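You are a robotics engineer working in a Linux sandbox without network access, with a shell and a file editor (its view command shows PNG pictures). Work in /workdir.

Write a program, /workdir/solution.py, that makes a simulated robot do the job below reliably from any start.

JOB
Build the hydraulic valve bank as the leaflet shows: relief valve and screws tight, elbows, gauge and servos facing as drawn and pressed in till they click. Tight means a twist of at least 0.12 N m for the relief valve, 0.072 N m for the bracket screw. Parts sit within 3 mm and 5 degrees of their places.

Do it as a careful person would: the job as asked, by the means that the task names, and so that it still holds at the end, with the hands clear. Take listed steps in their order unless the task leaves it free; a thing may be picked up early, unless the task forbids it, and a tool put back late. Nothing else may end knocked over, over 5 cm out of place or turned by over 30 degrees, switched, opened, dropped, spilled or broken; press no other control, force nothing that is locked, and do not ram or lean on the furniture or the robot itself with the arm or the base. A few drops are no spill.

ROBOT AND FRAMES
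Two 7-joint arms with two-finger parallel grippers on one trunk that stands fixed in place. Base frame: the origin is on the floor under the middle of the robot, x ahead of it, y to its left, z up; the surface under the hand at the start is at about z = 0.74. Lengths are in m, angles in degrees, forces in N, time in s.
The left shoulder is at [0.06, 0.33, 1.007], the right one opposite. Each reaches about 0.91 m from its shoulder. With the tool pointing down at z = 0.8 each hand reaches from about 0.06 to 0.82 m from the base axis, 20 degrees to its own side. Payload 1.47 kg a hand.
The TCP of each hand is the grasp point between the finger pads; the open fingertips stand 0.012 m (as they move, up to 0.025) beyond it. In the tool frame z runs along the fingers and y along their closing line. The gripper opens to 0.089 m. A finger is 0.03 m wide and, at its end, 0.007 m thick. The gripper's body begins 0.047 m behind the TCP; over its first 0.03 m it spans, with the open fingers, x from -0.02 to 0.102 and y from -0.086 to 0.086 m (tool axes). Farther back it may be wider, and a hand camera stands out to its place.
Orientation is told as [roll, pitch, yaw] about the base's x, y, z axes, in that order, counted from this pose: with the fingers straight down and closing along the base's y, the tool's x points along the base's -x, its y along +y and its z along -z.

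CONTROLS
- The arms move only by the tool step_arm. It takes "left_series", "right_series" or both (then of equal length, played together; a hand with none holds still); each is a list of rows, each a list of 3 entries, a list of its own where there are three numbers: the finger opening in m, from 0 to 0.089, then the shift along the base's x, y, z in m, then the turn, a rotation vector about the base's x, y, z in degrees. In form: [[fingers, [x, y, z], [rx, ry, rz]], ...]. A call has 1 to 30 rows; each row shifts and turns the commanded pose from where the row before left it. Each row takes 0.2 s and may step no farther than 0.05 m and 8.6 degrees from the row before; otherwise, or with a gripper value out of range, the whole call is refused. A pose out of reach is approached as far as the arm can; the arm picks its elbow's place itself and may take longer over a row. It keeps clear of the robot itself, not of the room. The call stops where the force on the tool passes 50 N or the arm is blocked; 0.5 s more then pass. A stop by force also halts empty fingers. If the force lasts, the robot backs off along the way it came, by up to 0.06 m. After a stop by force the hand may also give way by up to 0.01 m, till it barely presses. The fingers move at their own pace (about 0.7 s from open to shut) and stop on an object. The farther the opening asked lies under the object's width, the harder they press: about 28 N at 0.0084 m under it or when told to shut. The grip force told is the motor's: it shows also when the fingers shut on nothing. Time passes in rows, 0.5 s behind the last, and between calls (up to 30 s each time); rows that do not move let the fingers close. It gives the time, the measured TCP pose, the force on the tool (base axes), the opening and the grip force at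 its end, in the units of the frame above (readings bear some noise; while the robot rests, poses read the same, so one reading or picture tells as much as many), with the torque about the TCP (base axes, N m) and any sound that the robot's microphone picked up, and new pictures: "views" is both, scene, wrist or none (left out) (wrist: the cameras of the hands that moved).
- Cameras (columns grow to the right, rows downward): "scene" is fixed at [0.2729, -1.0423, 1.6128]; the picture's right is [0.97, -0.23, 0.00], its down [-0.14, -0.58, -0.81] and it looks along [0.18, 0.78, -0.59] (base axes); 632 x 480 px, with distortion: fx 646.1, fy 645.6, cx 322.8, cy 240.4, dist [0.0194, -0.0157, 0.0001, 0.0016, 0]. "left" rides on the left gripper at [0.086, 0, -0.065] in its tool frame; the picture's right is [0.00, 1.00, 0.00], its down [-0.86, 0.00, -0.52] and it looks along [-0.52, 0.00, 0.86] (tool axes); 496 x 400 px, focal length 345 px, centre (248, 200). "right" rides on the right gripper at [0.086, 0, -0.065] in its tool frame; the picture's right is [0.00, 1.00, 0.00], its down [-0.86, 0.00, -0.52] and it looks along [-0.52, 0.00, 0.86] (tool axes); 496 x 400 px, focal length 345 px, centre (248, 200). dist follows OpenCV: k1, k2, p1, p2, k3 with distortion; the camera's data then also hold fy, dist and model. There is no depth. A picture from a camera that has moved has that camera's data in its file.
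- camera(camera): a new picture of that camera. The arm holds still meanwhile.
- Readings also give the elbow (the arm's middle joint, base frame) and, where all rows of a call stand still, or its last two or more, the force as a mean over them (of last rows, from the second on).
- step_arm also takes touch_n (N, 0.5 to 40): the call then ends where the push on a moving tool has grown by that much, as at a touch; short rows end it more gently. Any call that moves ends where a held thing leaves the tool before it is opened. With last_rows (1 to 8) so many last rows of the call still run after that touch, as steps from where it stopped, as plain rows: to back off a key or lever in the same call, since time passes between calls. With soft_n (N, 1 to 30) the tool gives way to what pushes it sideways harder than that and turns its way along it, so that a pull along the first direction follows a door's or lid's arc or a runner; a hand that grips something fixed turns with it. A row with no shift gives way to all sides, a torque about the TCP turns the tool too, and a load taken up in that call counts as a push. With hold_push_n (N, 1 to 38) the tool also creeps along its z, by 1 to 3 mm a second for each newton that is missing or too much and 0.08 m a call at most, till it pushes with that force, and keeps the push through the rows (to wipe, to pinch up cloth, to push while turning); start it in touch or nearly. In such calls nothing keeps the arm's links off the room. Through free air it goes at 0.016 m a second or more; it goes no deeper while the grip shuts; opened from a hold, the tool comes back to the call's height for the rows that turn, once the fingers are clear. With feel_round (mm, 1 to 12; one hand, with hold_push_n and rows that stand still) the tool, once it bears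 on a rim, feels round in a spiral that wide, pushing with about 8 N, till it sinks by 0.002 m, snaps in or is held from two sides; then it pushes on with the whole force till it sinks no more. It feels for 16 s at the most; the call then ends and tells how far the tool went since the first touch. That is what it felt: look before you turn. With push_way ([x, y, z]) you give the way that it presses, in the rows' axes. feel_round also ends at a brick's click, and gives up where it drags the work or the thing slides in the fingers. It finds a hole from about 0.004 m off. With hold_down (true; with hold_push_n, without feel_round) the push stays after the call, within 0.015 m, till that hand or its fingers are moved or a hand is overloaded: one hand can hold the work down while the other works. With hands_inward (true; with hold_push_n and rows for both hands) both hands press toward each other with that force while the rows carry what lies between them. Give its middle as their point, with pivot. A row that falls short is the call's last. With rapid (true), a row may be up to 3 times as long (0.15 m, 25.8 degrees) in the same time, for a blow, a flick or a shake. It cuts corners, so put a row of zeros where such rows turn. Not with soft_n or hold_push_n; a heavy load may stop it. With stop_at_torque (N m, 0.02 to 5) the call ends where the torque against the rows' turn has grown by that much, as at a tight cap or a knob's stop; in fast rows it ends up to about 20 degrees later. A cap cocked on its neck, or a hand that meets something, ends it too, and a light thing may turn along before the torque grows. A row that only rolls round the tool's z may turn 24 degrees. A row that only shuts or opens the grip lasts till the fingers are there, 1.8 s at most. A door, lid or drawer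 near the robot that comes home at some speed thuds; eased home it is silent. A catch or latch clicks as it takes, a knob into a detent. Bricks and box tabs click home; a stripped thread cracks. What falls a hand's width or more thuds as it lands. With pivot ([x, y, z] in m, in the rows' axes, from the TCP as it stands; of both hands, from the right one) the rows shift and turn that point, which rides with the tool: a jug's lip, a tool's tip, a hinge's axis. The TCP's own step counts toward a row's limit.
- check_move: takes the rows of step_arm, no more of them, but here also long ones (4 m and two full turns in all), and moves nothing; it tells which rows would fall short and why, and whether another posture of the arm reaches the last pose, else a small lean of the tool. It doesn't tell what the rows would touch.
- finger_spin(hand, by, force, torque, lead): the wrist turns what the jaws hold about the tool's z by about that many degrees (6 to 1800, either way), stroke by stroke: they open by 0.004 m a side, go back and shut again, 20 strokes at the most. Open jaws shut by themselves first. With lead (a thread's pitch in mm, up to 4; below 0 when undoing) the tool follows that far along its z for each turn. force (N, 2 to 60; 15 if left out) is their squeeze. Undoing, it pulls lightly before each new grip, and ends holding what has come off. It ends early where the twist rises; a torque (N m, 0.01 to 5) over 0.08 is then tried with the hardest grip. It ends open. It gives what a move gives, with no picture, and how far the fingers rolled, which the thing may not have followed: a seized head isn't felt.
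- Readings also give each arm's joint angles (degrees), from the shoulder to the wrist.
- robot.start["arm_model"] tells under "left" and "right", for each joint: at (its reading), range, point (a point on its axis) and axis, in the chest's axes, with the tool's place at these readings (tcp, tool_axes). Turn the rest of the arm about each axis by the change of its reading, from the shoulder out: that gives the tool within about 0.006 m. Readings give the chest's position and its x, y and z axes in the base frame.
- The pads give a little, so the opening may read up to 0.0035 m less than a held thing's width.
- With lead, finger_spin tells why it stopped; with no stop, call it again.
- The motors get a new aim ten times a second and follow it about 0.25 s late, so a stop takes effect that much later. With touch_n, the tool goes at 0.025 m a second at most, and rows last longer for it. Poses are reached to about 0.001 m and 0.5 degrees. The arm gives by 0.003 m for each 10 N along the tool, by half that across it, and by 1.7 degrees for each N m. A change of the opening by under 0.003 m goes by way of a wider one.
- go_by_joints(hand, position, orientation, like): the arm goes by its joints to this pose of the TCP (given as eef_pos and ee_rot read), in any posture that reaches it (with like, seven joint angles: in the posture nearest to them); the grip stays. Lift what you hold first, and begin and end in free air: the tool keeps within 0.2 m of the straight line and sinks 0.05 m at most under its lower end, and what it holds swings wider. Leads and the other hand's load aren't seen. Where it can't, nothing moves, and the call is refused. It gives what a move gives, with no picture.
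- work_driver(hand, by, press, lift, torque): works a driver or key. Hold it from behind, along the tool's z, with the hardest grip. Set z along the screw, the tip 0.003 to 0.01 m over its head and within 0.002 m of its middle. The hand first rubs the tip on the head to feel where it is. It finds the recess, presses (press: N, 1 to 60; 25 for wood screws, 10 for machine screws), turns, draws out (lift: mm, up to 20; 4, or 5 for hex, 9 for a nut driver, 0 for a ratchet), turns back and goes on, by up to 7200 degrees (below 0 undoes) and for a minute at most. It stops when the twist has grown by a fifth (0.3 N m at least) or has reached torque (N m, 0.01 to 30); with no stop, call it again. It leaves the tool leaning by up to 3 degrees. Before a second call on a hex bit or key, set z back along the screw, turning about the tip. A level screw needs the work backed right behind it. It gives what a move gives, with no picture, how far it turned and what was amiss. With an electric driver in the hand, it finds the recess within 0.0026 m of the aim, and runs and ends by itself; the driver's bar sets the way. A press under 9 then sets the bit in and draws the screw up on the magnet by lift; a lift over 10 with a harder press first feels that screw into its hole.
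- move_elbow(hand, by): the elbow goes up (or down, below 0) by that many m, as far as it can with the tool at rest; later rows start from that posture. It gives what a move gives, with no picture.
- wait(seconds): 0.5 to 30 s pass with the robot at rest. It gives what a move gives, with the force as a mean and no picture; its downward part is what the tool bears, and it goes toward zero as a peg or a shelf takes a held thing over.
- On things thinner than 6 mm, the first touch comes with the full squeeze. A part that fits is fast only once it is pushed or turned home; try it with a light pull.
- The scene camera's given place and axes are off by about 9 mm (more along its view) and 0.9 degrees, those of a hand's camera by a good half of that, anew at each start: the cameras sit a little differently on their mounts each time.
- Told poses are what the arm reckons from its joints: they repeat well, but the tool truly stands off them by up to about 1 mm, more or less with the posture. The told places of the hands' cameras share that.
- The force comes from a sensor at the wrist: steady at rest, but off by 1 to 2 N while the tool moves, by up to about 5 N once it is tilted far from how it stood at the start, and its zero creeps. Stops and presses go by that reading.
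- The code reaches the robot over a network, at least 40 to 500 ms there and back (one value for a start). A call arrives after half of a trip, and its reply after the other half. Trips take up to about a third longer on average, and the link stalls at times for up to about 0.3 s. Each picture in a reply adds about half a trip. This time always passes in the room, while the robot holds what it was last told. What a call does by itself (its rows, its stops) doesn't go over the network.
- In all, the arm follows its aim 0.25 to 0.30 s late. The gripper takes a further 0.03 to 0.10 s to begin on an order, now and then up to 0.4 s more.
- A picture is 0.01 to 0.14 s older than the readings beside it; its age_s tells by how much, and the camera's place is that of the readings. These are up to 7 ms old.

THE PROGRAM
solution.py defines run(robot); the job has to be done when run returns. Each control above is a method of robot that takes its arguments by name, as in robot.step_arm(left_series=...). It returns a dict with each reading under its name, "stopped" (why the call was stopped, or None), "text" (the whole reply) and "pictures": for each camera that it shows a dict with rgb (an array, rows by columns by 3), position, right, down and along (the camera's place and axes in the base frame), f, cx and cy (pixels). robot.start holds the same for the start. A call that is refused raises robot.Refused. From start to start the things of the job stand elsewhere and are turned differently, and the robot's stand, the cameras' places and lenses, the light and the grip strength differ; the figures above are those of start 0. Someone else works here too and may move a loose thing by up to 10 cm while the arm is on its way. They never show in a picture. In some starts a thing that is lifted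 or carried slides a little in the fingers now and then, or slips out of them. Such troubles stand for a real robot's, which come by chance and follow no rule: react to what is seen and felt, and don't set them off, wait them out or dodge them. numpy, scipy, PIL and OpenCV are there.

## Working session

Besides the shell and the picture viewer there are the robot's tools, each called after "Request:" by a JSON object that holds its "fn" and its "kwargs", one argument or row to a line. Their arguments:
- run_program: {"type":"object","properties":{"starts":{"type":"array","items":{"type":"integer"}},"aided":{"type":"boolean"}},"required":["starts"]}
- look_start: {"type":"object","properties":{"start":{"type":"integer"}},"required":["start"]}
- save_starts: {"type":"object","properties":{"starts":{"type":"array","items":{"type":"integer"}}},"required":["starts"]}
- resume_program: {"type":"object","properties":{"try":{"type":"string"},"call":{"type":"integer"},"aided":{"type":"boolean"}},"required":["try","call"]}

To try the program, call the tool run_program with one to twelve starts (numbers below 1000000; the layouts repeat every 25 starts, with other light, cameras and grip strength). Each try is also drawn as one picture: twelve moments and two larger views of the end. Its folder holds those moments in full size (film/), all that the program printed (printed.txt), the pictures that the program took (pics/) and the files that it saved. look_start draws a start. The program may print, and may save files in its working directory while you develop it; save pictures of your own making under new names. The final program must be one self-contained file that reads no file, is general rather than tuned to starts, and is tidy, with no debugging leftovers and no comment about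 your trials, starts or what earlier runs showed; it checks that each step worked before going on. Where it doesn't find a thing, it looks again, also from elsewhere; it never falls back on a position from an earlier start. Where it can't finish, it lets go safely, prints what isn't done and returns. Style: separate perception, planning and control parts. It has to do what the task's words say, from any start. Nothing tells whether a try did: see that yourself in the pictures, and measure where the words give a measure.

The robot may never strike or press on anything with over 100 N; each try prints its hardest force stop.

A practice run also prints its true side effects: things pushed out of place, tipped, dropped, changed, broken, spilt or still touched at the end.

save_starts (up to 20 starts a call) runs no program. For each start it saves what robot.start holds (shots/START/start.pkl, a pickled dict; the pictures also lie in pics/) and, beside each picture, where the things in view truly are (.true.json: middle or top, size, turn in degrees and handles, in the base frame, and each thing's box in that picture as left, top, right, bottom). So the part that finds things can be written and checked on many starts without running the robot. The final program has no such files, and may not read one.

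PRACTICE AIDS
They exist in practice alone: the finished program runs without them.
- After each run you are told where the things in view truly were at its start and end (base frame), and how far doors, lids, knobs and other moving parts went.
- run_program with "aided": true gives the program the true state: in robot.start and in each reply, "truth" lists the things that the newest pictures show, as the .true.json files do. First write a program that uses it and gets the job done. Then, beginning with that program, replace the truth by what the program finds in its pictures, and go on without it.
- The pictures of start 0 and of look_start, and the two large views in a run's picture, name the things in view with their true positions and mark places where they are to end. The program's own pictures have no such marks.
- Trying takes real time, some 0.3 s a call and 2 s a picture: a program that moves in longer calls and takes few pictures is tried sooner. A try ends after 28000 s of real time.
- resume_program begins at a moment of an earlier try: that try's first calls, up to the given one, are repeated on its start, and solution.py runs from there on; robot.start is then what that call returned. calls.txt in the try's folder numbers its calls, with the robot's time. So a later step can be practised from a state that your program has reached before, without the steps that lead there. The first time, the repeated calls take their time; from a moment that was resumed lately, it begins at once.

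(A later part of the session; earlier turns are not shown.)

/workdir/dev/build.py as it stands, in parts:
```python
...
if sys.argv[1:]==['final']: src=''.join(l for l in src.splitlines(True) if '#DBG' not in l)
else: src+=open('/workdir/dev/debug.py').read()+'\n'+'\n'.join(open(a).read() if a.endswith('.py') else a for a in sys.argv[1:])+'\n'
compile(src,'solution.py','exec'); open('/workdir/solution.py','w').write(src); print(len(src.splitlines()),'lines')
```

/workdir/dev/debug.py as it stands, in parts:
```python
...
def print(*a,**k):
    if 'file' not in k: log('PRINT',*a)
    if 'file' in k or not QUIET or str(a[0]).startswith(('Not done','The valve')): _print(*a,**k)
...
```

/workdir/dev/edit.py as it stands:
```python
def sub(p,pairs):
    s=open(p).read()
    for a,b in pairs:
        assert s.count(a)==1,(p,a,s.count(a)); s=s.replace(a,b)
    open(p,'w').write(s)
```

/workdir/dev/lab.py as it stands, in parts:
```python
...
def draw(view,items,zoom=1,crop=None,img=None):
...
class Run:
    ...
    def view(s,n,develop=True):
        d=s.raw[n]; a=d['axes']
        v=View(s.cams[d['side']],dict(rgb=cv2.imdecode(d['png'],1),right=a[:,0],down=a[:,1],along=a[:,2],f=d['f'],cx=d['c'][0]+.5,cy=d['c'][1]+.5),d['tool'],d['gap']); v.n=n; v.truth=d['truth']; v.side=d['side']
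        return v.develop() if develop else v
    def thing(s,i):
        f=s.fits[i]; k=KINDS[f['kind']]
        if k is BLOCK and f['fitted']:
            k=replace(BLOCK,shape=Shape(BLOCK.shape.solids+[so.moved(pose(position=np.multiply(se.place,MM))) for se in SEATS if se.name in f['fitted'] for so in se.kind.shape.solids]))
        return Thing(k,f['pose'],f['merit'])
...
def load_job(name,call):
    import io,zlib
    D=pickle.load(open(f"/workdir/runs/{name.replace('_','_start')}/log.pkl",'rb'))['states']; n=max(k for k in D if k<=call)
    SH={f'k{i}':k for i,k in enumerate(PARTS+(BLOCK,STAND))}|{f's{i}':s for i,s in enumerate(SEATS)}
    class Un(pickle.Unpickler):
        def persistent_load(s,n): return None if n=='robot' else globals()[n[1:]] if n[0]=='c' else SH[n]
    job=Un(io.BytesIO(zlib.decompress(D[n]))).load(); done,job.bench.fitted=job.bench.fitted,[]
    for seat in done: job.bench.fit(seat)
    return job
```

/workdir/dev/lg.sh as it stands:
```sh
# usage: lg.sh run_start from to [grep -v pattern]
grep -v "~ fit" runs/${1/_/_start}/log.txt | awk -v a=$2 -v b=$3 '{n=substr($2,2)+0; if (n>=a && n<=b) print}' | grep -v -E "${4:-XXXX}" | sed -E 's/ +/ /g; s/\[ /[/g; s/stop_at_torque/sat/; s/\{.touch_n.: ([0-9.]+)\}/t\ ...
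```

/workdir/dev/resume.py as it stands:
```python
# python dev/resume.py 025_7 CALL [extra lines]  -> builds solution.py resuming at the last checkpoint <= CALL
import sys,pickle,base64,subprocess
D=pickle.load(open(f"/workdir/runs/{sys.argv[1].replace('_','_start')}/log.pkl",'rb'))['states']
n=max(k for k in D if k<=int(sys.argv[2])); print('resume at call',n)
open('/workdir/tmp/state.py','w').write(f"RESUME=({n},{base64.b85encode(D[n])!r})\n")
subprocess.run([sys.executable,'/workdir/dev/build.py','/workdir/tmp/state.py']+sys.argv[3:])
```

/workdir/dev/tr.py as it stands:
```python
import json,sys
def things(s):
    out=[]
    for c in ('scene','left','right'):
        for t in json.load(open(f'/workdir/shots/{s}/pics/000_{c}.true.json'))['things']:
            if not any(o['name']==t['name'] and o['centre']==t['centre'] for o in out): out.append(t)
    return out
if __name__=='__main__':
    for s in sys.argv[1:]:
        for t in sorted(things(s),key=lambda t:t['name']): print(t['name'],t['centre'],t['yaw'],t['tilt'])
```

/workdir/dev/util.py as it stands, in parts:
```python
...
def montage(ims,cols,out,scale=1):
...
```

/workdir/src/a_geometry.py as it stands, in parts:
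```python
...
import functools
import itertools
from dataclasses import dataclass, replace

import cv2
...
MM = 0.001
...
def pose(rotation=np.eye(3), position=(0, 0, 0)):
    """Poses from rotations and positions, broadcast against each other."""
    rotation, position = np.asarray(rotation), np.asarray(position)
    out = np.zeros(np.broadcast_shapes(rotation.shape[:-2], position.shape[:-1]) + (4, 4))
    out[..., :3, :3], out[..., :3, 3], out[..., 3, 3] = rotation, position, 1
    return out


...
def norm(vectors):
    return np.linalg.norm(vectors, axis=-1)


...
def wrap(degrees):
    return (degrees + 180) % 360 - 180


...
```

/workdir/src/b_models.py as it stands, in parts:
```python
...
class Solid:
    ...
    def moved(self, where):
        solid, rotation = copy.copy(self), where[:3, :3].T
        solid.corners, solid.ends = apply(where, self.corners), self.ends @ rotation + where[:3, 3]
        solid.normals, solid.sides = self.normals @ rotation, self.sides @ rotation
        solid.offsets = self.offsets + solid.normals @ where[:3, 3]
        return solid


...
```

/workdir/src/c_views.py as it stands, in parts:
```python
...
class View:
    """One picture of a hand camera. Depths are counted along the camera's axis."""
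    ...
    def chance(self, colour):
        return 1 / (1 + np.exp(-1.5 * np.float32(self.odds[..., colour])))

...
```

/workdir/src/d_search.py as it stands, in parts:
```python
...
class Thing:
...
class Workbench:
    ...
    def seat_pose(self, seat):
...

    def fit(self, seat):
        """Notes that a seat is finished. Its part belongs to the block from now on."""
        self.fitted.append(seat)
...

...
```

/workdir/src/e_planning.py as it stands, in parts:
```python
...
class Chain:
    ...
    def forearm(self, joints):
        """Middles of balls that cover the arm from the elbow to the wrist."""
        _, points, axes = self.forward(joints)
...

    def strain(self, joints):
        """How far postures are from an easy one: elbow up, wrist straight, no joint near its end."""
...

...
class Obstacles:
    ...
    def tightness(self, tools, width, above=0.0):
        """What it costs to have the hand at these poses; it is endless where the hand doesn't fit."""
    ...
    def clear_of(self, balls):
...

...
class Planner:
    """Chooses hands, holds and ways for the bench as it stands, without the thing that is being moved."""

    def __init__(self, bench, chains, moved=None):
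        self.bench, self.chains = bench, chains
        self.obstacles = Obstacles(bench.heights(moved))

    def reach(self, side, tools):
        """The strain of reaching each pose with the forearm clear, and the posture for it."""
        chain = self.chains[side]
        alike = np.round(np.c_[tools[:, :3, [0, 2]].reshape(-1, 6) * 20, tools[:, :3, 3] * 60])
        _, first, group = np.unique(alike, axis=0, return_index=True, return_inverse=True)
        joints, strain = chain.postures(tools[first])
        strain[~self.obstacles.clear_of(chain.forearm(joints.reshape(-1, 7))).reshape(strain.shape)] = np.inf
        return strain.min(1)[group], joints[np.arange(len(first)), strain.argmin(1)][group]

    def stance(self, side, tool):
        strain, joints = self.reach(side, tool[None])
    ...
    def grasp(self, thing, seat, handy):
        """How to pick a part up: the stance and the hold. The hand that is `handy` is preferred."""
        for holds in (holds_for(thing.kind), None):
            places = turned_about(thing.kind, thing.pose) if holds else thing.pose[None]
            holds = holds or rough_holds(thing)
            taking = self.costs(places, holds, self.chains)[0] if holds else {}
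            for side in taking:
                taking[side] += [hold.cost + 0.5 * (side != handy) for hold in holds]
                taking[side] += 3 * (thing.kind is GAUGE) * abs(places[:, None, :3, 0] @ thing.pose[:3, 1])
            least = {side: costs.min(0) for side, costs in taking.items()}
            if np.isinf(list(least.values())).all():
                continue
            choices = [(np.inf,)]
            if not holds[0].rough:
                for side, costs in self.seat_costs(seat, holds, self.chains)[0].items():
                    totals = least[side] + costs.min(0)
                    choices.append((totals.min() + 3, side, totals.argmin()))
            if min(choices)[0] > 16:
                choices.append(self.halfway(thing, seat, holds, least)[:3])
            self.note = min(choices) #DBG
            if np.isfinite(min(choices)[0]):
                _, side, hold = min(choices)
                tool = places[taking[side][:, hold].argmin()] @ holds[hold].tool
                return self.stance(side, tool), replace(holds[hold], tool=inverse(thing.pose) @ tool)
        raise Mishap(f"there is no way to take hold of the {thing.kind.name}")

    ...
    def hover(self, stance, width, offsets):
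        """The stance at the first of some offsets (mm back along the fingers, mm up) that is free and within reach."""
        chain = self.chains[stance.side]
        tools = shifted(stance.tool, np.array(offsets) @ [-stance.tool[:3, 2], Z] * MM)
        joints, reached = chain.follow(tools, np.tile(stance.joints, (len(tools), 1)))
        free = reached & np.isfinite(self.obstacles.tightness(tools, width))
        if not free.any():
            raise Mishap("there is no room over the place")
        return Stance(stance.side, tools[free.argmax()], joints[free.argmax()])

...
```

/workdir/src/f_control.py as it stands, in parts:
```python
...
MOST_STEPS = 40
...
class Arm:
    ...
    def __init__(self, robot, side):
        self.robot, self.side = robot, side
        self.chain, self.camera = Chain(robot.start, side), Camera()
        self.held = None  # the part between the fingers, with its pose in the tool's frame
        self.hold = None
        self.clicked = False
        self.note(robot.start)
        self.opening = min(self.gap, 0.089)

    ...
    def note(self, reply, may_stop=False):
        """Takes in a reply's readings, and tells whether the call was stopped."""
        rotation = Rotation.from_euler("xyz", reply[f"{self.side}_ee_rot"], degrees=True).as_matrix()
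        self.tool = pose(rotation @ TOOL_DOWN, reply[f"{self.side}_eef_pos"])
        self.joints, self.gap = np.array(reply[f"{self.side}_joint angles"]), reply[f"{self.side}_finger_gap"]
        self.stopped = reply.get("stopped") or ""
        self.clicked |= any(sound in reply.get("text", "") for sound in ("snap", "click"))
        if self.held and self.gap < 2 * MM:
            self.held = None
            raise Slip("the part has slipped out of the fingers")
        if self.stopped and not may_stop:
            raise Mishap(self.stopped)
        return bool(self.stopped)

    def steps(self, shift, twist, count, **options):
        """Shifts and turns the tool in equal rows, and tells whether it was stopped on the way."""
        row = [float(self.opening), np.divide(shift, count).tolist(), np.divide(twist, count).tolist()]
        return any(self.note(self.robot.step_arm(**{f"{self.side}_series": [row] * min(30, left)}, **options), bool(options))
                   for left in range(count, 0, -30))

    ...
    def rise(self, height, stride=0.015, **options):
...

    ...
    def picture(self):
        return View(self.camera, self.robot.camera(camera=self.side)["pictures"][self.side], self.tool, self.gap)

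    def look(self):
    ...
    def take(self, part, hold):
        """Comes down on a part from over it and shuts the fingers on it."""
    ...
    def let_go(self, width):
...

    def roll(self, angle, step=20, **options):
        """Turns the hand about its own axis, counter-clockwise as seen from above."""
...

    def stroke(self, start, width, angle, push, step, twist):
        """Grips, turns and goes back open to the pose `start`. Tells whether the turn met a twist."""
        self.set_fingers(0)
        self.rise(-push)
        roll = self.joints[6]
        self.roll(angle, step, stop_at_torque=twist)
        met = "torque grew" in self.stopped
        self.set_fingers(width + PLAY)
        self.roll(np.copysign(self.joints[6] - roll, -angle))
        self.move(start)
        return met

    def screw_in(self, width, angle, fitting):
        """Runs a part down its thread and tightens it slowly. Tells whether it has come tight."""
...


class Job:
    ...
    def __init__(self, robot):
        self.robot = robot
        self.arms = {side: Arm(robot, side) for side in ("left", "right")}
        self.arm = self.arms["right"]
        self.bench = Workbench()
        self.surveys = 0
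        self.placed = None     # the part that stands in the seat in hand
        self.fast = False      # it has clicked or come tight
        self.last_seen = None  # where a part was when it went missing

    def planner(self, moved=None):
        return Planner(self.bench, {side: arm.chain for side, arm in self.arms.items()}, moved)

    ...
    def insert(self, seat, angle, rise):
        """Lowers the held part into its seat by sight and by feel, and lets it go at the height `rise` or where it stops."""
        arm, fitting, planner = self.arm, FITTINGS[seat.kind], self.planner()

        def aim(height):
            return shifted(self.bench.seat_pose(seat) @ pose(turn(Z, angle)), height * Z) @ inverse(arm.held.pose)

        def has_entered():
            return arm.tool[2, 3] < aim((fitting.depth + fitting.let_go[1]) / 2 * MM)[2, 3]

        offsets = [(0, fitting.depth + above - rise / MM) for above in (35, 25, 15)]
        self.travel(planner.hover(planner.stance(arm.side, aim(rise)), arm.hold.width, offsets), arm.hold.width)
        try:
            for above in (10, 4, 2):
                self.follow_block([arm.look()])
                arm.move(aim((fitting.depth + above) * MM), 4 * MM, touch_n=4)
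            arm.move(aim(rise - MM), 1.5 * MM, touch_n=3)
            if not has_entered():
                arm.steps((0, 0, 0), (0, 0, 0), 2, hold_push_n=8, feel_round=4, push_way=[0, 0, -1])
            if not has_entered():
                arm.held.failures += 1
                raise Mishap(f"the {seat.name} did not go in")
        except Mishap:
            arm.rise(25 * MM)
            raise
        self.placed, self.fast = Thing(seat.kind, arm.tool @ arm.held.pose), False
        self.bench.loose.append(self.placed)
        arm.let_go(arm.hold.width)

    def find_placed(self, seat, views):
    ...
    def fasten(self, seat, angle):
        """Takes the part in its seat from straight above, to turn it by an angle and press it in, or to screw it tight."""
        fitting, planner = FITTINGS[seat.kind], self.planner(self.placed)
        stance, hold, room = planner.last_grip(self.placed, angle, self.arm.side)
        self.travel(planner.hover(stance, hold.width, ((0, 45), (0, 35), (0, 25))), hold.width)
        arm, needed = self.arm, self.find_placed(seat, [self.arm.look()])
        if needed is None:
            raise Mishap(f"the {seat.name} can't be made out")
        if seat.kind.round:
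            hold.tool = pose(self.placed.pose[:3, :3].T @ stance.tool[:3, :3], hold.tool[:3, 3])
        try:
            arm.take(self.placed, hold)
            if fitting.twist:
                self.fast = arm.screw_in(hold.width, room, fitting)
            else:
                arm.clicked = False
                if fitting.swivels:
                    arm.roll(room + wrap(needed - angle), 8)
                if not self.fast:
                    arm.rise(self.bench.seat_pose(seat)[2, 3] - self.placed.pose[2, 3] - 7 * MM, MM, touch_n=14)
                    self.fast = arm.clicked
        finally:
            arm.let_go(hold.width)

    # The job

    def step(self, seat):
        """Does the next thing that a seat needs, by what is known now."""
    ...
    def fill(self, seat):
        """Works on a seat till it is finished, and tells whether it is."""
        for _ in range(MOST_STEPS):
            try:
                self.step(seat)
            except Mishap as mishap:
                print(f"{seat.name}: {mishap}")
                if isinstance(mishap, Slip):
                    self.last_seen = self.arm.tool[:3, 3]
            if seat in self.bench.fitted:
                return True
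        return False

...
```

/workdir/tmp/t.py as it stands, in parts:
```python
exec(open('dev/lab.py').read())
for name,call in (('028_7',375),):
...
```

```bash
cd /workdir && cat > tmp/e.py <<'EOF'
import sys; sys.path.insert(0,'dev')
from edit import sub
sub('src/e_planning.py',[
('''    """Chooses hands, holds and ways for the bench as it stands, without the thing that is being moved."""

    def __init__(self, bench, chains, moved=None):
        self.bench, self.chains = bench, chains
''','''    """Chooses hands, holds and ways for the bench as it stands, without the thing that is being moved.

    The more `setbacks` there have been, the more chance has a say, so that a step that failed is tried in another way.
    """

    def __init__(self, bench, chains, moved=None, setbacks=0):
        self.bench, self.chains = bench, chains
        self.chance = functools.partial(np.random.default_rng(setbacks).uniform, 0, min(setbacks, 6))
'''),
('''        strain[~self.obstacles.clear_of(chain.forearm(joints.reshape(-1, 7))).reshape(strain.shape)] = np.inf
''','''        forearm = chain.forearm(joints.reshape(-1, 7))
        cramped = 30 * np.clip(0.26 - norm(forearm[:, -1, :2]), 0, None)
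        strain += np.where(self.obstacles.clear_of(forearm), cramped, np.inf).reshape(strain.shape) + self.chance((len(first), 1))
'''),
('''        free = reached & np.isfinite(self.obstacles.tightness(tools, width))
''','''        free = reached & np.isfinite(self.obstacles.tightness(tools, width)) & self.obstacles.clear_of(chain.forearm(joints))
'''),
('''abs(places[:, None, :3, 0] @ thing.pose[:3, 1])''','''abs(places[:, None, :3, 0] @ thing.pose[:3, 0])'''),
])
sub('src/f_control.py',[
('''        self.clicked |= any(sound in reply.get("text", "") for sound in ("snap", "click"))
''','''        self.listen(reply)
'''),
('''    def steps(self, shift''','''    def listen(self, reply):
        for sound in re.findall(r"\\b(snap|click|pop)\\b", reply.get("text", "").partition("heard")[2]):
            self.clicked = sound != "pop"

    def steps(self, shift'''),
('''        return View(self.camera, self.robot.camera(camera=self.side)["pictures"][self.side], self.tool, self.gap)
''','''        reply = self.robot.camera(camera=self.side)
        self.listen(reply)
        return View(self.camera, reply["pictures"][self.side], self.tool, self.gap)
'''),
('''        self.clicked = False
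        self.note(robot.start)''','''        self.clicked = False  # the last thing heard was a part going home
        self.note(robot.start)'''),
('''        self.surveys = 0
''','''        self.surveys = self.setbacks = 0
'''),
('''for side, arm in self.arms.items()}, moved)''','''for side, arm in self.arms.items()}, moved, self.setbacks)'''),
('''        try:
            for above in (10, 4, 2):''','''        arm.clicked = False
        try:
            for above in (10, 4, 2):'''),
('''        self.placed, self.fast = Thing(seat.kind, arm.tool @ arm.held.pose), False
        self.bench.loose.append(self.placed)
        arm.let_go(arm.hold.width)
''','''        self.placed = Thing(seat.kind, arm.tool @ arm.held.pose)
        self.bench.loose.append(self.placed)
        arm.let_go(arm.hold.width)
        self.fast = fitting.clicks and arm.clicked
'''),
('''        try:
            arm.take(self.placed, hold)
            if fitting.twist:
                self.fast = arm.screw_in(hold.width, room, fitting)
            else:
                arm.clicked = False
                if fitting.swivels:
                    arm.roll(room + wrap(needed - angle), 8)
                if not self.fast:
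                    arm.rise(self.bench.seat_pose(seat)[2, 3] - self.placed.pose[2, 3] - 7 * MM, MM, touch_n=14)
                    self.fast = arm.clicked
        finally:
            arm.let_go(hold.width)
''','''        arm.clicked, self.fast, tight = self.fast, False, False
        try:
            arm.take(self.placed, hold)
            if fitting.twist:
                tight = arm.screw_in(hold.width, room, fitting)
            else:
                height = (self.placed.pose - self.bench.seat_pose(seat))[2, 3]
                arm.press_in(height, fitting.swivels * (room + wrap(needed - angle)))
        finally:
            arm.let_go(hold.width)
            self.fast = tight if fitting.twist else arm.clicked
'''),
('''    def stroke(self, start''','''    def press_in(self, height, angle):
        """Turns a part that stands at a height in its seat, and presses it home. One that has clicked turns stiffly."""
        if self.clicked:
            self.rise(-4 * MM)  # the push keeps the block from turning along
        if angle:
            self.roll(angle, 6)
        if not self.clicked:
            self.rise(-height - 7 * MM, MM, touch_n=14)

    def stroke(self, start'''),
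('''        for _ in range(MOST_STEPS):
            try:
                self.step(seat)
            except Mishap as mishap:
                print(f"{seat.name}: {mishap}")
''','''        self.setbacks = 0
        for _ in range(MOST_STEPS):
            try:
                self.step(seat)
            except Mishap as mishap:
                print(f"{seat.name}: {mishap}")
                self.setbacks += 1
'''),
])
sub('src/a_geometry.py',[('import itertools\n','import itertools\nimport re\n')])
sub('dev/debug.py',[("    for seat in done: job.bench.fit(seat)\n","    for seat in done: job.bench.fit(seat)\n    job.__dict__.setdefault('setbacks',0)\n")])
sub('dev/lab.py',[("    for seat in done: job.bench.fit(seat)\n","    for seat in done: job.bench.fit(seat)\n    job.__dict__.setdefault('setbacks',0)\n")])
EOF
python tmp/e.py; python dev/resume.py 028_0 409 "MOST_STEPS=12" "VERBOSE=False" "
def resumed(job):
    job.fast=True
    while len(job.bench.fitted)<13 and job.fill(next_seat(job.bench)): pass"
```

```text
2009 lines
resume at call 409
```

Request:
{"fn": "resume_program", "kwargs": {
  "try": "028_start0",
  "call": 409,
  "aided": true
}}

```text
start 0: the program ran to its end; ended at 1274 s after 246 calls; force stops 0; side effects: none; picture: runs/029_start0/film.png
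truly, at the start (base frame, m): valve block middle [0.564, -0.005, 0.767], turned -96.0 degrees; valve spool middle [0.537, 0.166, 0.756], turned 146.0 degrees; shaft coupling middle [0.725, 0.225, 0.748], turned -162.0 degrees; valve spool middle [0.475, 0.078, 0.756], turned 41.0 degrees; shaft coupling middle [0.476, 0.313, 0.748], turned 82.0 degrees; valve spool middle [0.441, -0.011, 0.756], turned -161.0 degrees; shaft coupling middle [0.729, 0.261, 0.748], turned -128.0 degrees; servo plate middle [0.67, -0.013, 0.754], turned -88.0 degrees; valve servo middle [0.538, 0.255, 0.747], turned 45.0 degrees; valve servo middle [0.608, 0.338, 0.747], turned -63.0 degrees; valve servo middle [0.651, 0.248, 0.758], turned -14.0 degrees; red elbow middle [0.409, -0.084, 0.746], turned 10.0 degrees; blue elbow middle [0.404, -0.342, 0.746], turned -90.0 degrees; pressure gauge middle [0.517, -0.307, 0.754], turned 82.0 degrees; relief valve middle [0.413, -0.196, 0.754], turned -171.0 degrees; bracket screw middle [0.559, -0.317, 0.748], turned -111.0 degrees
truly, at the end (base frame, m): valve block middle [0.555, -0.011, 0.767], turned -111.0 degrees; valve spool middle [0.551, -0.048, 0.761], turned 114.0 degrees; shaft coupling middle [0.577, 0.02, 0.78], turned 45.0 degrees; valve spool middle [0.577, 0.02, 0.761], turned -112.0 degrees; shaft coupling middle [0.551, -0.047, 0.78], turned -103.0 degrees; shaft coupling middle [0.565, -0.014, 0.78], turned -56.0 degrees; servo plate middle [0.572, -0.017, 0.794], turned -111.0 degrees; valve servo middle [0.538, 0.255, 0.747], turned 45.0 degrees; valve servo middle [0.608, 0.338, 0.747], turned -63.0 degrees; valve servo middle [0.651, 0.248, 0.758], turned -14.0 degrees; red elbow middle [0.546, 0.057, 0.766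], turned -94.0 degrees; blue elbow middle [0.503, -0.056, 0.766], turned -110.0 degrees; pressure gauge middle [0.536, 0.019, 0.766], turned -105.0 degrees; relief valve middle [0.521, -0.02, 0.767], turned -161.0 degrees; bracket screw middle [0.559, -0.317, 0.748], turned -111.0 degrees; quick coupler middle [0.471, -0.574, 0.756], turned -100.0 degrees
Not done: bracket screw 1, bracket screw 2, servo 1, servo 2, servo 3
```

```bash
cd /workdir && W=190 bash dev/lg.sh 029_0 409 700 "moved|travel|follow.*(plate|gauge|screw)|  off" | head -90
```

```text
 0.0 #409 fill gauge
 0.0 #409 check gauge
 0.0 #410 ~ follow 0 (v410) valve block m0.30 [532. -3.3 755.1] yaw-106.4 up[-1 -2 100] e[10.3 -2.3] tyaw-118.0
 0.0 #410 PRINT gauge: the block is not where it was
 0.0 #410 look_for_block
 872.6 #416 check gauge
 872.6 #417 ~ follow 2 (v417) valve block m0.77 [524.3 5.6 761.9] yaw-118.3 up[-1 0 100] e[0.4 1.1] tyaw-118.0
 872.6 #417 ~ seated 3 (v417) gauge m0.99 [534.3 24. 761.3] yaw-116.6 up[1 -1 100] e[1.4 1.1 -0.6] tyaw-177.0 tilt0
 872.6 #417 = find_placed 59.34 
 872.6 #417 fasten gauge 59.34
 872.6 #417 = last_grip (right [534.3 24. 795.6] tilt0 q[37 35 0 98 0 47 -86], hold w28 slant0 [0. 0. 34.3], 59.34) 
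 882.9 #420 ~ follow 4 (v420) valve block m0.80 [523.2 5.6 760.4] yaw-118.3 up[0 -1 100] e[-0.7 1.1] tyaw-118.0
 882.9 #420 ~ seated 5 (v420) gauge m0.98 [533.6 24.2 760.5] yaw-115.6 up[-3 4 100] e[0.4 1.1 -1.4] tyaw-177.0 tilt0
 882.9 #420 = find_placed 62.96 
 885.8 #421 . step t6 [533.4 24.3 811. ] f [-0.4 0. 0.1] tz0.01 gap34.0 g0.1 j7 -84.0 
 888.5 #422 . step t4 [533.2 24.2 795.1] f [-0.9 0. 0.5] tz0.0 gap34.0 g0.1 j7 -84.3 
 890.7 #424 . step [533. 24. 794.4] f [-5.1 -2.8 8.8] tz-0.01 gap27.6 g28.0 j7 -84.6 heard: snap
 897.0 #427 check gauge
 897.0 #428 ~ follow 6 (v428) valve block m0.83 [526.4 4.3 761. ] yaw-115.2 up[0 0 100] e[-0.8 0.2] tyaw-115.0
 897.0 #428 ~ seated 7 (v428) gauge m0.98 [535.6 23.1 761.1] yaw-116.4 up[1 7 100] e[-0.7 0.3 0.2] tyaw-146.0 tilt0
 897.0 #428 = find_placed 35.96 
 897.0 #428 fasten gauge 35.96
 897.0 #428 = last_grip (right [535.6 23.1 795.4] tilt0 q[37 35 0 97 0 48 -97], hold w28 slant0 [-0. 0. 34.3], 35.96) 
 900.2 #430 ~ follow 8 (v430) valve block m0.80 [526.9 4.6 761.3] yaw-115.3 up[0 -1 100] e[-0.3 0.5] tyaw-115.0
 900.2 #430 ~ seated 9 (v430) gauge m0.99 [536.3 23.6 760.4] yaw-111.4 up[-2 3 100] e[0.1 0.6 -0.6] tyaw-146.0 tilt0
 900.2 #430 = find_placed 35.27 
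 903.3 #431 . step t6 [535.8 23.9 809.8] f [-0.2 0.1 0.6] tz0.02 gap34.4 g0.1 j7 -96.1 
 905.8 #432 . step t4 [537.1 24. 795.6] f [-0.5 0.2 0.2] tz0.0 gap34.4 g0.0 j7 -95.7 
 906.8 #433 . step t4 [535.9 23.4 794.2] f [-0.6 -0.3 0.3] tz0.02 gap34.4 g0.0 j7 -96.0 
 914.5 #438 check gauge
 914.5 #439 ~ follow 10 (v439) valve block m0.83 [528.7 3.1 760.7] yaw-112.3 up[1 -1 100] e[-0.9 0.3] tyaw-112.0
 914.5 #439 ~ seated 11 (v439) gauge m0.99 [537.3 22.9 760.6] yaw-106.8 up[-7 8 99] e[-1.2 0.7 -0.4] tyaw-128.0 tilt0
 914.5 #439 = find_placed 22.7 
 914.5 #439 fasten gauge 22.7
 914.5 #439 = last_grip (right [537.3 22.9 794.9] tilt0 q[36 35 0 97 0 48 -113], hold w28 slant0 [0. 0. 34.3], 22.7) 
 917.0 #441 ~ follow 12 (v441) valve block m0.85 [529.2 2.9 760.7] yaw-112.3 up[0 0 100] e[-0.5 0.1] tyaw-112.0
 917.0 #441 ~ seated 13 (v441) gauge m0.99 [537.5 22.1 760.3] yaw-114.9 up[3 6 100] e[-0.7 0.3 -0.7] tyaw-128.0 tilt0
 917.0 #441 = find_placed 19.8 
 920.0 #442 . step t6 [537.3 22.6 810.5] f [-0.4 0. 0.5] tz0.01 gap34.4 g0.1 j7 -112.5 
 922.6 #443 . step t4 [537.5 22.3 797.4] f [-0.5 0.1 0.5] tz0.0 gap34.4 g0.0 j7 -112.5 stopped in row 8: TOUCH
 924.2 #444 PRINT gauge: the fingers met something on the way to the gauge
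 924.2 #444 check gauge
 924.2 #445 ~ follow 14 (v445) valve block m0.85 [528.8 2.8 760.8] yaw-112.4 up[1 0 100] e[-0.8 -0.1] tyaw-112.0
 924.2 #445 ~ seated 15 (v445) gauge m0.99 [537.4 22.2 759.9] yaw-111.8 up[-1 4 100] e[-0.9 0.2 -1. ] tyaw-128.0 tilt0
 924.2 #445 = find_placed 19.15 
 924.2 #445 fasten gauge 19.15
 924.2 #445 = last_grip (right [537.4 22.2 794.2] tilt0 q[36 35 0 97 0 47 -102], hold w28 slant0 [-0. 0. 34.3], 19.15) 
 926.6 #447 ~ follow 16 (v447) valve block m0.84 [529.2 3.2 761.1] yaw-112.3 up[0 -1 100] e[-0.5 0.4] tyaw-112.0
 926.6 #447 ~ seated 17 (v447) gauge m0.98 [537.4 22.5 760.2] yaw-109.8 up[0 3 100] e[-0.7 0.5 -0.7] tyaw-128.0 tilt0
 926.6 #447 = find_placed 19.85 
 929.7 #448 . step t6 [537.3 22.4 810.5] f [-0.3 0.2 0.6] tz0.01 gap34.4 g0.2 j7 -101.6 
 932.2 #449 . step t4 [537.5 22.6 794.1] f [0.1 0.4 0.2] tz0.01 gap34.4 g0.1 j7 -101.0 
 939.5 #454 check gauge
 939.5 #455 ~ follow 18 (v455) valve block m0.82 [529. 2.7 760.6] yaw-112.1 up[1 -1 100] e[-1.6 -0.1] tyaw-112.0
 939.5 #455 ~ seated 19 (v455) gauge m0.99 [537.2 21.7 760.3] yaw-112.6 up[2 5 100] e[-1. -0.1 -0.7] tyaw-117.0 tilt0
 939.5 #455 = find_placed 8.858 
 939.5 #455 fasten gauge 8.858
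 939.5 #455 = last_grip (right [537.2 21.7 794.6] tilt0 q[36 35 0 97 0 47 -113], hold w28 slant0 [-0. 0. 34.3], 8.858) 
 941.9 #457 ~ follow 20 (v457) valve block m0.85 [529.4 2.9 760.8] yaw-112.1 up[0 0 100] e[-1.2 0.1] tyaw-112.0
 941.9 #457 ~ seated 21 (v457) gauge m0.99 [537.5 22.2 760.5] yaw-114.0 up[2 4 100] e[-0.7 0.4 -0.5] tyaw-117.0 tilt0
 941.9 #457 = find_placed 6.594 
 944.9 #458 . step t6 [537.5 22.5 810.7] f [-0.8 -0.2 0.1] tz0.01 gap34.4 g0.2 j7 -111.4 
 947.4 #459 . step t4 [538.4 22.6 796.7] f [-0.2 0.6 3.1] tz0.01 gap34.4 g0.0 j7 -111.5 
 948.4 #460 . step t4 [537. 23.5 793.3] f [0.5 2. 2.4] tz0.02 gap34.0 g0.0 j7 -111.1 
 955.3 #465 check gauge
 955.3 #466 ~ follow 22 (v466) valve block m0.82 [529.1 1.5 761.1] yaw-111.7 up[1 0 100] e[-0.4 1. ] tyaw-111.0
 955.3 #466 ~ seated 23 (v466) gauge m0.99 [537.3 20.5 761.1] yaw-114.8 up[3 9 100] e[-0.1 0.8 0.1] tyaw-111.0 tilt0
 955.3 #466 = find_placed 4.763 
 955.3 #466 fasten gauge 4.763
 955.3 #466 = last_grip (right [537.3 20.5 795.4] tilt0 q[36 35 0 97 0 47 -102], hold w28 slant0 [-0. 0. 34.3], 4.763) 
 957.8 #468 ~ follow 24 (v468) valve block m0.82 [529. 1.2 761.2] yaw-111.7 up[0 -1 100] e[-0.5 0.7] tyaw-111.0
 957.8 #468 ~ seated 25 (v468) gauge m0.99 [537.5 20.3 760.3] yaw-107.4 up[1 8 100] e[0.1 0.5 -0.7] tyaw-111.0 tilt0
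 957.8 #468 = find_placed 7.237 
 960.9 #469 . step t6 [537.2 20.5 810.2] f [-0.4 0.2 0.4] tz0.01 gap34.4 g0.1 j7 -101.0 
 963.3 #470 . step t4 [536.8 20.6 794.8] f [-0.8 0.7 1.3] tz0.0 gap34.4 g0.1 j7 -101.3 
 964.4 #471 . step t4 [537.6 21. 794.1] f [-1.6 1.7 1.9] tz-0.02 gap34.4 g0.0 j7 -100.8 
 971.2 #476 check gauge
 971.2 #477 ~ follow 26 (v477) valve block m0.84 [528.4 0.1 760.9] yaw-111.3 up[1 0 100] e[-1.1 0.8] tyaw-111.0
 971.2 #477 ~ seated 27 (v477) gauge m0.99 [536.6 19.1 760.6] yaw-111.2 up[3 10 99] e[-0.8 0.4 -0.4] tyaw-105.0 tilt0
 971.2 #477 = find_placed -0.08208 
 971.2 #477 fill servo plate
 971.2 #477 examine servo plate m0.49 [670.8 -9.9 753.6] yaw-88.4 up[-1 0 100] e[0.8 3.1 1.6] tyaw-88.0 tilt0
 978.7 #482 = search (servo plate m0.57 [668.9 -11.3 753.5] yaw-88.3 up[0 0 100] e[-1.1 1.7 1.5] tyaw-88.0 tilt0) 
 978.7 #482 pick servo plate m0.57 [668.9 -11.3 753.5] yaw-88.3 up[0 0 100] e[-1.1 1.7 1.5] tyaw-88.0 tilt0 servo plate
 978.7 #482 = grasp (right [669. -11.2 771. ] tilt0 q[28 58 0 62 0 61 -64], hold w47 slant0 [-0. 0. 17.5]) 
 989.1 #486 . step t6 [668.9 -11.4 787.3] f [-0.2 0.3 0.2] tz0.02 gap54.4 g0.2 j7 -65.3 
 991.7 #487 . step t4 [668.8 -11.5 770.5] f [-0.5 0.2 0. ] tz0.02 gap54.4 g0.1 j7 -65.0 
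 992.8 #488 . step t4 [669. -11.5 771. ] f [-0.1 0.5 0.3] tz0.02 gap54.4 g0.2 j7 -65.0 
 996.5 #491 HELD kept [-1 0 100] e[-0.4 2.5 2.2] tyaw-88.0 tilt0
 996.5 #491 = seating (0, 0) 
```

```bash
cd /workdir && W=190 bash dev/lg.sh 029_0 491 700 "moved|travel|follow.*(plate|gauge|screw)|  off" | head -60; cat > tmp/t.py <<'EOF'
exec(open('dev/lab.py').read())
R=Run('029_start0'); ims=[]
for i in (21,23,25,27):
    t=R.thing(i); v=R.view(R.fits[i]['views'][0]); ims.append(draw(v,[(t.kind.shape,t.pose)],zoom=3.5,crop=(t.middle,55)))
montage(ims,4,'tmp/a.png')
EOF
python tmp/t.py
```

```text
 996.5 #491 HELD kept [-1 0 100] e[-0.4 2.5 2.2] tyaw-88.0 tilt0
 996.5 #491 = seating (0, 0) 
 996.5 #491 insert servo plate 0 0
 999.1 #493 HELD kept [0 0 100] e[-0.2 2.2 2.3] tyaw-111.0 tilt1
 999.1 #493 ~ follow 33 (v493) valve block m0.85 [528.4 0.3 761.3] yaw-111.1 up[0 -1 100] e[-1. 1.] tyaw-111.0
1002.3 #494 . step t4 [572.1 -16.2 825.6] f [-0.5 -0.1 0.2] tz0.0 gap48.0 g27.8 j7 -37.2 
1002.3 #495 HELD kept [-1 -1 100] e[0.2 1.2 3.2] tyaw-111.0 tilt0
1002.3 #495 ~ follow 35 (v495) valve block m0.84 [528.8 -0. 761.2] yaw-111.0 up[0 0 100] e[-0.6 0.8] tyaw-111.0
1004.4 #496 . step t4 [571.2 -16.8 819.2] f [-0.6 0. -0.6] tz0.02 gap48.0 g28.2 j7 -36.6 
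1004.4 #497 HELD kept [0 0 100] e[0.3 1.4 2.8] tyaw-111.0 tilt1
1004.4 #497 ~ follow 37 (v497) valve block m0.85 [528.6 0. 760.5] yaw-111.2 up[0 -1 100] e[-0.8 0.7] tyaw-111.0
1006.3 #498 . step t4 [571.8 -17. 816.9] f [-0.5 -0.2 -0.5] tz0.02 gap48.0 g28.1 j7 -37.7 
1008.4 #499 . step t3 [571.5 -15.9 812.5] f [0.2 0.8 0.3] tz0.03 gap48.0 g27.4 j7 -36.5 stopped in row 5: TOUCH
1011.3 #501 check servo plate
1011.3 #502 ~ follow 38 (v502) valve block m0.83 [528.7 0.3 760.4] yaw-111.1 up[0 -1 100] e[-0.7 1. ] tyaw-111.0
1011.3 #502 ~ seated 39 (v502) servo plate m0.97 [571.4 -16.5 793.8] yaw-111.3 up[-1 -1 100] e[-0.6 0.5 1.8] tyaw-111.0 tilt0
1011.3 #502 = find_placed 0.2239 
1011.3 #502 fill bracket screw 1
1011.3 #502 examine bracket screw m0.73 [752.3 42.7 752. ] yaw0.9 up[0 0 100] e[193.3 359.7 0. ] tyaw-111.0 tilt0
1019.3 #508 = search (bracket screw m0.55 [750.2 45.5 751.9] yaw-2.8 up[0 0 100] e[191.2 362.5 -0.1] tyaw-111.0 tilt0) 
1019.3 #508 pick bracket screw m0.55 [750.2 45.5 751.9] yaw-2.8 up[0 0 100] e[191.2 362.5 -0.1] tyaw-111.0 tilt0 bracket screw 1
1019.3 #508 = grasp (right [751.3 46.1 773.9] tilt20 q[29 68 0 49 -1 43 2], hold w9 slant20 [-8.7 -0. 20.2]) 
1028.7 #512 . step t6 [752.2 46.4 791.1] f [-0.8 -0.1 1.2] tz-0.02 gap16.0 g0.1 j7 1.4 
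1031.3 #513 . step t4 [751.3 46.1 773.8] f [-0.7 0.3 0.6] tz-0.03 gap16.0 g0.0 j7 1.4 
1034.3 #516 HELD kept [1 0 100] e[191.6 362.8 44.9] tyaw-111.0 tilt0
1034.3 #516 = seating (120, 0.008) 
1034.3 #516 insert bracket screw 1 120 0.008
1037.1 #518 HELD kept [0 0 100] e[40.9 361.3 91.3] tyaw-111.0 tilt0
1037.1 #518 ~ follow 44 (v518) valve block m0.87 [529.3 0.6 760.3] yaw-111.3 up[-1 0 100] e[-0.2 1.2] tyaw-111.0
1040.2 #519 . step t4 [601.3 45. 841.2] f [-0.9 0. 0.5] tz-0.01 gap8.8 g27.8 j7 -5.8 
1040.2 #520 HELD kept [0 1 100] e[41.7 361.7 67.3] tyaw-111.0 tilt0
1040.2 #520 ~ follow 46 (v520) valve block m0.81 [528.9 0.5 760.8] yaw-111.4 up[-1 0 100] e[-0.6 1.1] tyaw-111.0
1042.4 #521 . step t4 [600.3 45.5 836. ] f [-0.9 0.4 0.6] tz-0.04 gap8.8 g27.9 j7 -5.3 
1042.4 #522 HELD kept [0 0 100] e[40.7 361.9 62.1] tyaw-111.0 tilt0
1042.4 #522 ~ follow 48 (v522) valve block m0.81 [528.9 0.6 760.7] yaw-111.4 up[-1 0 100] e[-0.6 1.2] tyaw-111.0
1044.3 #523 . step t4 [600.7 44.5 833.7] f [-1.3 0.2 0.7] tz-0.04 gap8.8 g27.6 j7 -5.5 
1046.1 #524 . step t3 [601.1 45.1 826.8] f [-0.9 0.6 1.8] tz-0.03 gap8.8 g27.1 j7 -6.3 
1049.0 #526 check bracket screw 1
1049.0 #527 ~ follow 49 (v527) valve block m0.89 [528.8 0.6 760.1] yaw-111.3 up[0 -1 100] e[-0.6 1.3] tyaw-111.0
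1049.0 #527 ~ seated 50 (v527) bracket screw m0.70 [599.8 44.6 800.2] yaw-111.1 up[-1 -1 100] e[40.8 361.7 48.2] tyaw-111.0 tilt0
1049.0 #527 = find_placed -0.2216 
1049.0 #527 fasten bracket screw 1 -200
1049.0 #527 = last_grip (right [599.8 44.6 825.4] tilt0 q[35 45 0 75 0 60 -124], hold w9 slant0 [-0. 0. 25.2], -200) 
1053.6 #529 ~ follow 51 (v529) valve block m0.88 [528.1 0.4 761.5] yaw-111.3 up[0 0 100] e[-1.4 1. ] tyaw-111.0
1053.6 #529 ~ seated 52 (v529) bracket screw m0.65 [599.1 44.8 801.3] yaw-112.0 up[-1 0 100] e[40.1 361.8 49.3] tyaw-111.0 tilt0
1053.6 #529 = find_placed 0.6998 
1056.7 #530 . step t6 [599.1 44.7 841.7] f [-0.4 0.1 -0.1] tz0.01 gap15.6 g0.0 j7 -123.5 
1059.2 #531 . step t4 [599.5 44.9 827. ] f [-0.9 0.1 -0.1] tz0.01 gap15.6 g0.0 j7 -123.4 
1060.2 #532 . step t4 [598.6 45. 825.9] f [-0.8 0.4 0.4] tz0.01 gap15.6 g0.0 j7 -123.6 
1190.8 #601 . step {'sat': 0.0425} [598.2 44.8 826.9] f [-1. 0.2 2. ] tz-0.01 gap0.0 g22.0 j7 -114.0 stopped in row 3: the held thing left the tool
1197.7 #607 . step {'sat': 0.0425} [599.8 42.8 826.8] f [-0.3 -0.5 1.6] tz0.0 gap0.0 g23.6 j7 -109.9 stopped in row 3: the held thing left the tool
1204.5 #613 . step {'sat': 0.0425} [598.9 44.6 826.8] f [-0.9 0.4 1.4] tz0.01 gap0.0 g21.9 j7 -112.6 stopped in row 3: the torque grew by the amount asked
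1227.2 #626 . step {'sat': 0.085} [599. 45.4 826.7] f [-0.3 0.8 1.2] tz0.0 gap0.0 g22.5 j7 -108.0 stopped in row 7: the held thing left the tool
1250.0 #639 . step {'sat': 0.085} [599.1 44.3 826.7] f [-0.7 0.2 1.5] tz0.0 gap0.0 g21.9 j7 -110.3 stopped in row 6: the held thing left the tool
1255.0 #643 check bracket screw 1
1255.0 #644 ~ follow 53 (v644) valve block m0.87 [527.4 0.4 761. ] yaw-110.9 up[0 -1 100] e[-0.9 1.2] tyaw-111.0
1255.0 #644 ~ seated 54 (v644) bracket screw m0.52 [598.3 45.1 795.7] yaw-111.6 up[0 0 100] e[39.3 362.1 43.7] tyaw-111.0 tilt0
1255.0 #644 = find_placed 0.6128 
1255.0 #644 fasten bracket screw 1 -200
1255.0 #644 PRINT bracket screw 1: the bracket screw can't be reached from above
```

View /workdir/tmp/a.png

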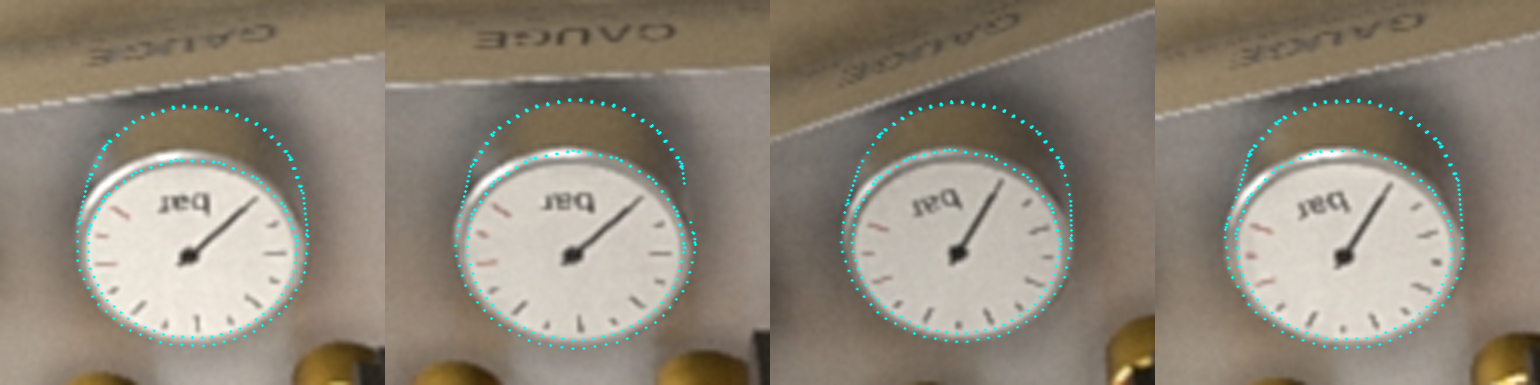

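```bash
cd /workdir && grep -l "work_driver" runs/*/calls.txt runs/*/*.py tmp/*.py dev/* 2>/dev/null; f=$(grep -l work_driver runs/*/calls.txt | tail -1); d=$(dirname $f); ls $d $d/pics | head -40; grep -n -B12 -A8 work_driver $f | cut -c1-200 | tail -40; tail -25 $d/printed.txt | cut -c1-330
```

```text
runs/019_start7/calls.txt
runs/019_start7/solution.py
runs/019_start7:
calls.txt
film
film.png
pics
printed.txt
solution.py

runs/019_start7/pics:
124_right.json
124_right.png
127_scene.json
127_scene.png
128_right.json
128_right.png
130_scene.json
130_scene.png
131_right.json
131_right.png
133_scene.json
133_scene.png
134_right.json
134_right.png
136_scene.json
136_scene.png
137_right.json
137_right.png
139_scene.json
139_scene.png
140_right.json
140_right.png
142_scene.json
142_scene.png
143_right.json
143_right.png
145_scene.json
145_scene.png
146_right.json
146_right.png
153_right.json
115-115 501.8 s step_arm
116-116 505.9 s go_by_joints
117-117 507.4 s step_arm
118-118 509.0 s step_arm
119-119 510.1 s step_arm
120-120 512.8 s step_arm
121-121 513.2 s camera
122-122 516.4 s step_arm
123-123 516.8 s camera
124-124 518.2 s step_arm
125-125 518.6 s camera
126-126 519.2 s camera
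127:127 561.2 s work_driver
128-128 561.6 s camera
129-129 562.1 s camera
spin .04 -85.7 [0.6 0.  0.6] -0.01 {'v': -98.0, 'b': -29.0} False
['fingers rolled: 2.0', 'strokes: 2', 'stopped: the twist at the wrist rose to the torque asked for']
spin 0.06 -97.9 [0.5 0.  0.8] 0.0 {'v': -98.0, 'b': -36.0} False
['fingers rolled: 2.0', 'strokes: 2', 'stopped: the twist at the wrist rose to the torque asked for']
spin 0.075 -107.3 [0.5 0.3 0.7] -0.01 {'v': -98.0, 'b': -44.0} False
['fingers rolled: 1.0', 'strokes: 2', 'stopped: the twist at the wrist rose to the torque asked for']
spin 0.085 -115.5 [0.5 0.2 0.6] -0.01 {'v': -98.0, 'b': -48.0} False
['chest axes: [[1.0, 0.0, 0.0], [0.0, 1.0, 0.0], [0.0, 0.0, 1.0]]', 'fingers rolled: 180.0', 'strokes: 3']
spin 0.1 108.9 [0.6 0.1 0.5] -0.01 {'v': -98.0, 'b': -55.0} False
['chest axes: [[1.0, 0.0, 0.0], [0.0, 1.0, 0.0], [0.0, 0.0, 1.0]]', 'fingers rolled: 180.0', 'strokes: 2']
spin 0.12 108.7 [ 0.4 -0.2  0.9] 0.0 {'v': -98.0, 'b': -57.0} False
['chest axes: [[1.0, 0.0, 0.0], [0.0, 1.0, 0.0], [0.0, 0.0, 1.0]]', 'fingers rolled: 180.0', 'strokes: 2']
spin 0.15 109.0 [ 0.5 -0.1  0.8] -0.01 {'v': -98.0, 'b': -60.0} False
held: t510.1 p[ 0.646  -0.2998  0.9054] r[-0.2, 0.0, -110.0] f[0.6 0.  0.5] tq[0.01 0.11 0.  ] gap0.0272 g27.8 
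SHORT of [ 0.5774 -0.033   0.954 ]: t518.2 p[ 0.5776 -0.0332  0.9612] r[0.0, -0.1, -110.0] f[-0.2 -1.4 11.2] tq[-0.22  0.26 -0.01] gap0.0272 g28.1 
[{'name': 'cross screwdriver', 'centre': [0.578, -0.035, 0.897], 'size': [0.032, 0.028, 0.19], 'yaw': -109.0, 'tilt': 1, 'foot_top_z': [0.802, 0.993]}, {'name': 'electric cross screwdriver', 'centre': [0.672, -0.223, 0.899], 'size': [0.042, 0.042, 0.134], 'yaw': -109.0, 'tilt': 0, 'foot_top_z': [0.832, 0.966]}, {'name': 'cross s
drv: t561.2 p[ 0.5733 -0.0342  0.9583] r[-0.2, 2.2, -156.7] f[ 0.5 -0.1  0.6] tq[-0.02  0.11  0.  ] gap0.0268 g27.9 turned: 49.0 | stopped: the twist has grown
drv -156.7 [ 0.5 -0.1  0.6] 0.0 {'v': -98.0, 'b': -66.0} False
```

```bash
cd /workdir && tail -42 runs/019_start7/solution.py | cut -c1-220; ls runs/019_start7/pics | tail -8; python - <<'EOF'
import cv2,glob,sys
sys.path.insert(0,'dev')
from util import montage
fs=sorted(glob.glob('runs/019_start7/pics/*.png'))[-7:]
print(fs)
montage([cv2.imread(f)[:,:,::-1] for f in fs if 'right' in f][-4:],4,'tmp/a.png',0.8)
EOF
```

```text
def blk(robot,cam,*names):
    T=tru(robot,cam,'block',*names); t=[t for t in T if t['name']=='valve block'][0]
    return Blk(t['centre'],t['yaw'])
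def brief(a,tag,zt,P):
    extra=[l[:90] for l in a.r['text'].split('\n') if not l.startswith(('left','right','chest','time_s','truth','stopped in row'))]
    e=(a.p-[P[0],P[1],zt])*1000
    print(f"{tag} t{a.r['time_s']} e({e[0]:.1f},{e[1]:.1f},{e[2]:.1f}) f{np.round(a.f,1)} tz{a.t[2]} g{a.gap}",'|'.join(extra))
def pick(a,xy,ztip,w,yaw,op=None,grip=0.0,up=0.87):
    op=op or w+0.016
    R=ori([0,0,yaw]); z=ztip+tip(w)
    a.go([xy[0],xy[1],up],R,grip=op)
    a.go([xy[0],xy[1],z+0.02],R); a.go([xy[0],xy[1],z],R,lin=0.01)
    a.fingers(grip)
    a.by([0,0,up-z])
    if abs(a.gap-w)>0.002: a.show('BAD PICK')
def put(a,P,zt,yaw,clear,push=8,feel=4,up=0.87,enter=0.003):
    R=ori([0,0,yaw])
    a.go([P[0],P[1],up],R); a.go([P[0],P[1],zt+clear+0.003],R)
    a.by([0,0,-clear-0.005],lin=0.002,touch_n=3); brief(a,'touch',zt,P)
    if a.p[2]-zt>clear-enter:
        a.by(n=2,hold_push_n=push,feel_round=feel); brief(a,'felt',zt,P)
def leave(a,g,up=0.87):
    a.fingers(g); a.by([0,0,up-a.p[2]])
def run(robot):
    L, R = Arm(robot,'left'), Arm(robot,'right')
    def st(k):
        T=robot.camera(camera='scene')['truth']+robot.camera(camera='right')['truth']
        print(k, R.r['right_ee_rot'][2], R.f, R.t[2], {t['name'][0]:t['yaw'] for t in T if t['name'] in('valve block','bracket screw') and t['centre'][2]>0.76},'crack' in R.r['text'])
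    S=R.p.copy()
    for k in range(3):
        R.take(robot.finger_spin(hand='right',by=720,force=15,torque=0.04,lead=0.8))
        if 'twist' in R.r['text']: break
    st('spin .04')
    for tq in (0.06,0.075,0.085,0.1,0.12,0.15):
        R.take(robot.finger_spin(hand='right',by=180,force=30,torque=tq,lead=0.8)); print(R.r['text'].split('\n')[-3:]); st('spin %s'%tq)
    R.grip=0.05
    R.by([0,0,0.2]); R.jgo([0.646,-0.300,1.02],ori([0,0,-110]))
    R.go([0.646,-0.300,0.905]); R.fingers(0); R.fingers(0); R.show('held'); R.by([0,0,0.09],lin=0.01); R.pic()
    R.go([S[0],S[1],0.995]); R.pic()
    R.go([S[0],S[1],0.802+0.146+0.006])
    T=robot.camera(camera='scene')['truth']+robot.camera(camera='right')['truth']; print([t for t in T if 'driver' in t['name']])
    R.take(robot.work_driver(hand='right',by=90,press=10,lift=4,torque=0.06)); R.show('drv'); st('drv')
157_scene.json
157_scene.png
158_right.json
158_right.png
161_scene.json
161_scene.png
162_right.json
162_right.png
['runs/019_start7/pics/146_right.png', 'runs/019_start7/pics/153_right.png', 'runs/019_start7/pics/155_right.png', 'runs/019_start7/pics/157_scene.png', 'runs/019_start7/pics/158_right.png', 'runs/019_start7/pics/161_scene.png', 'runs/019_start7/pics/162_right.png']
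```

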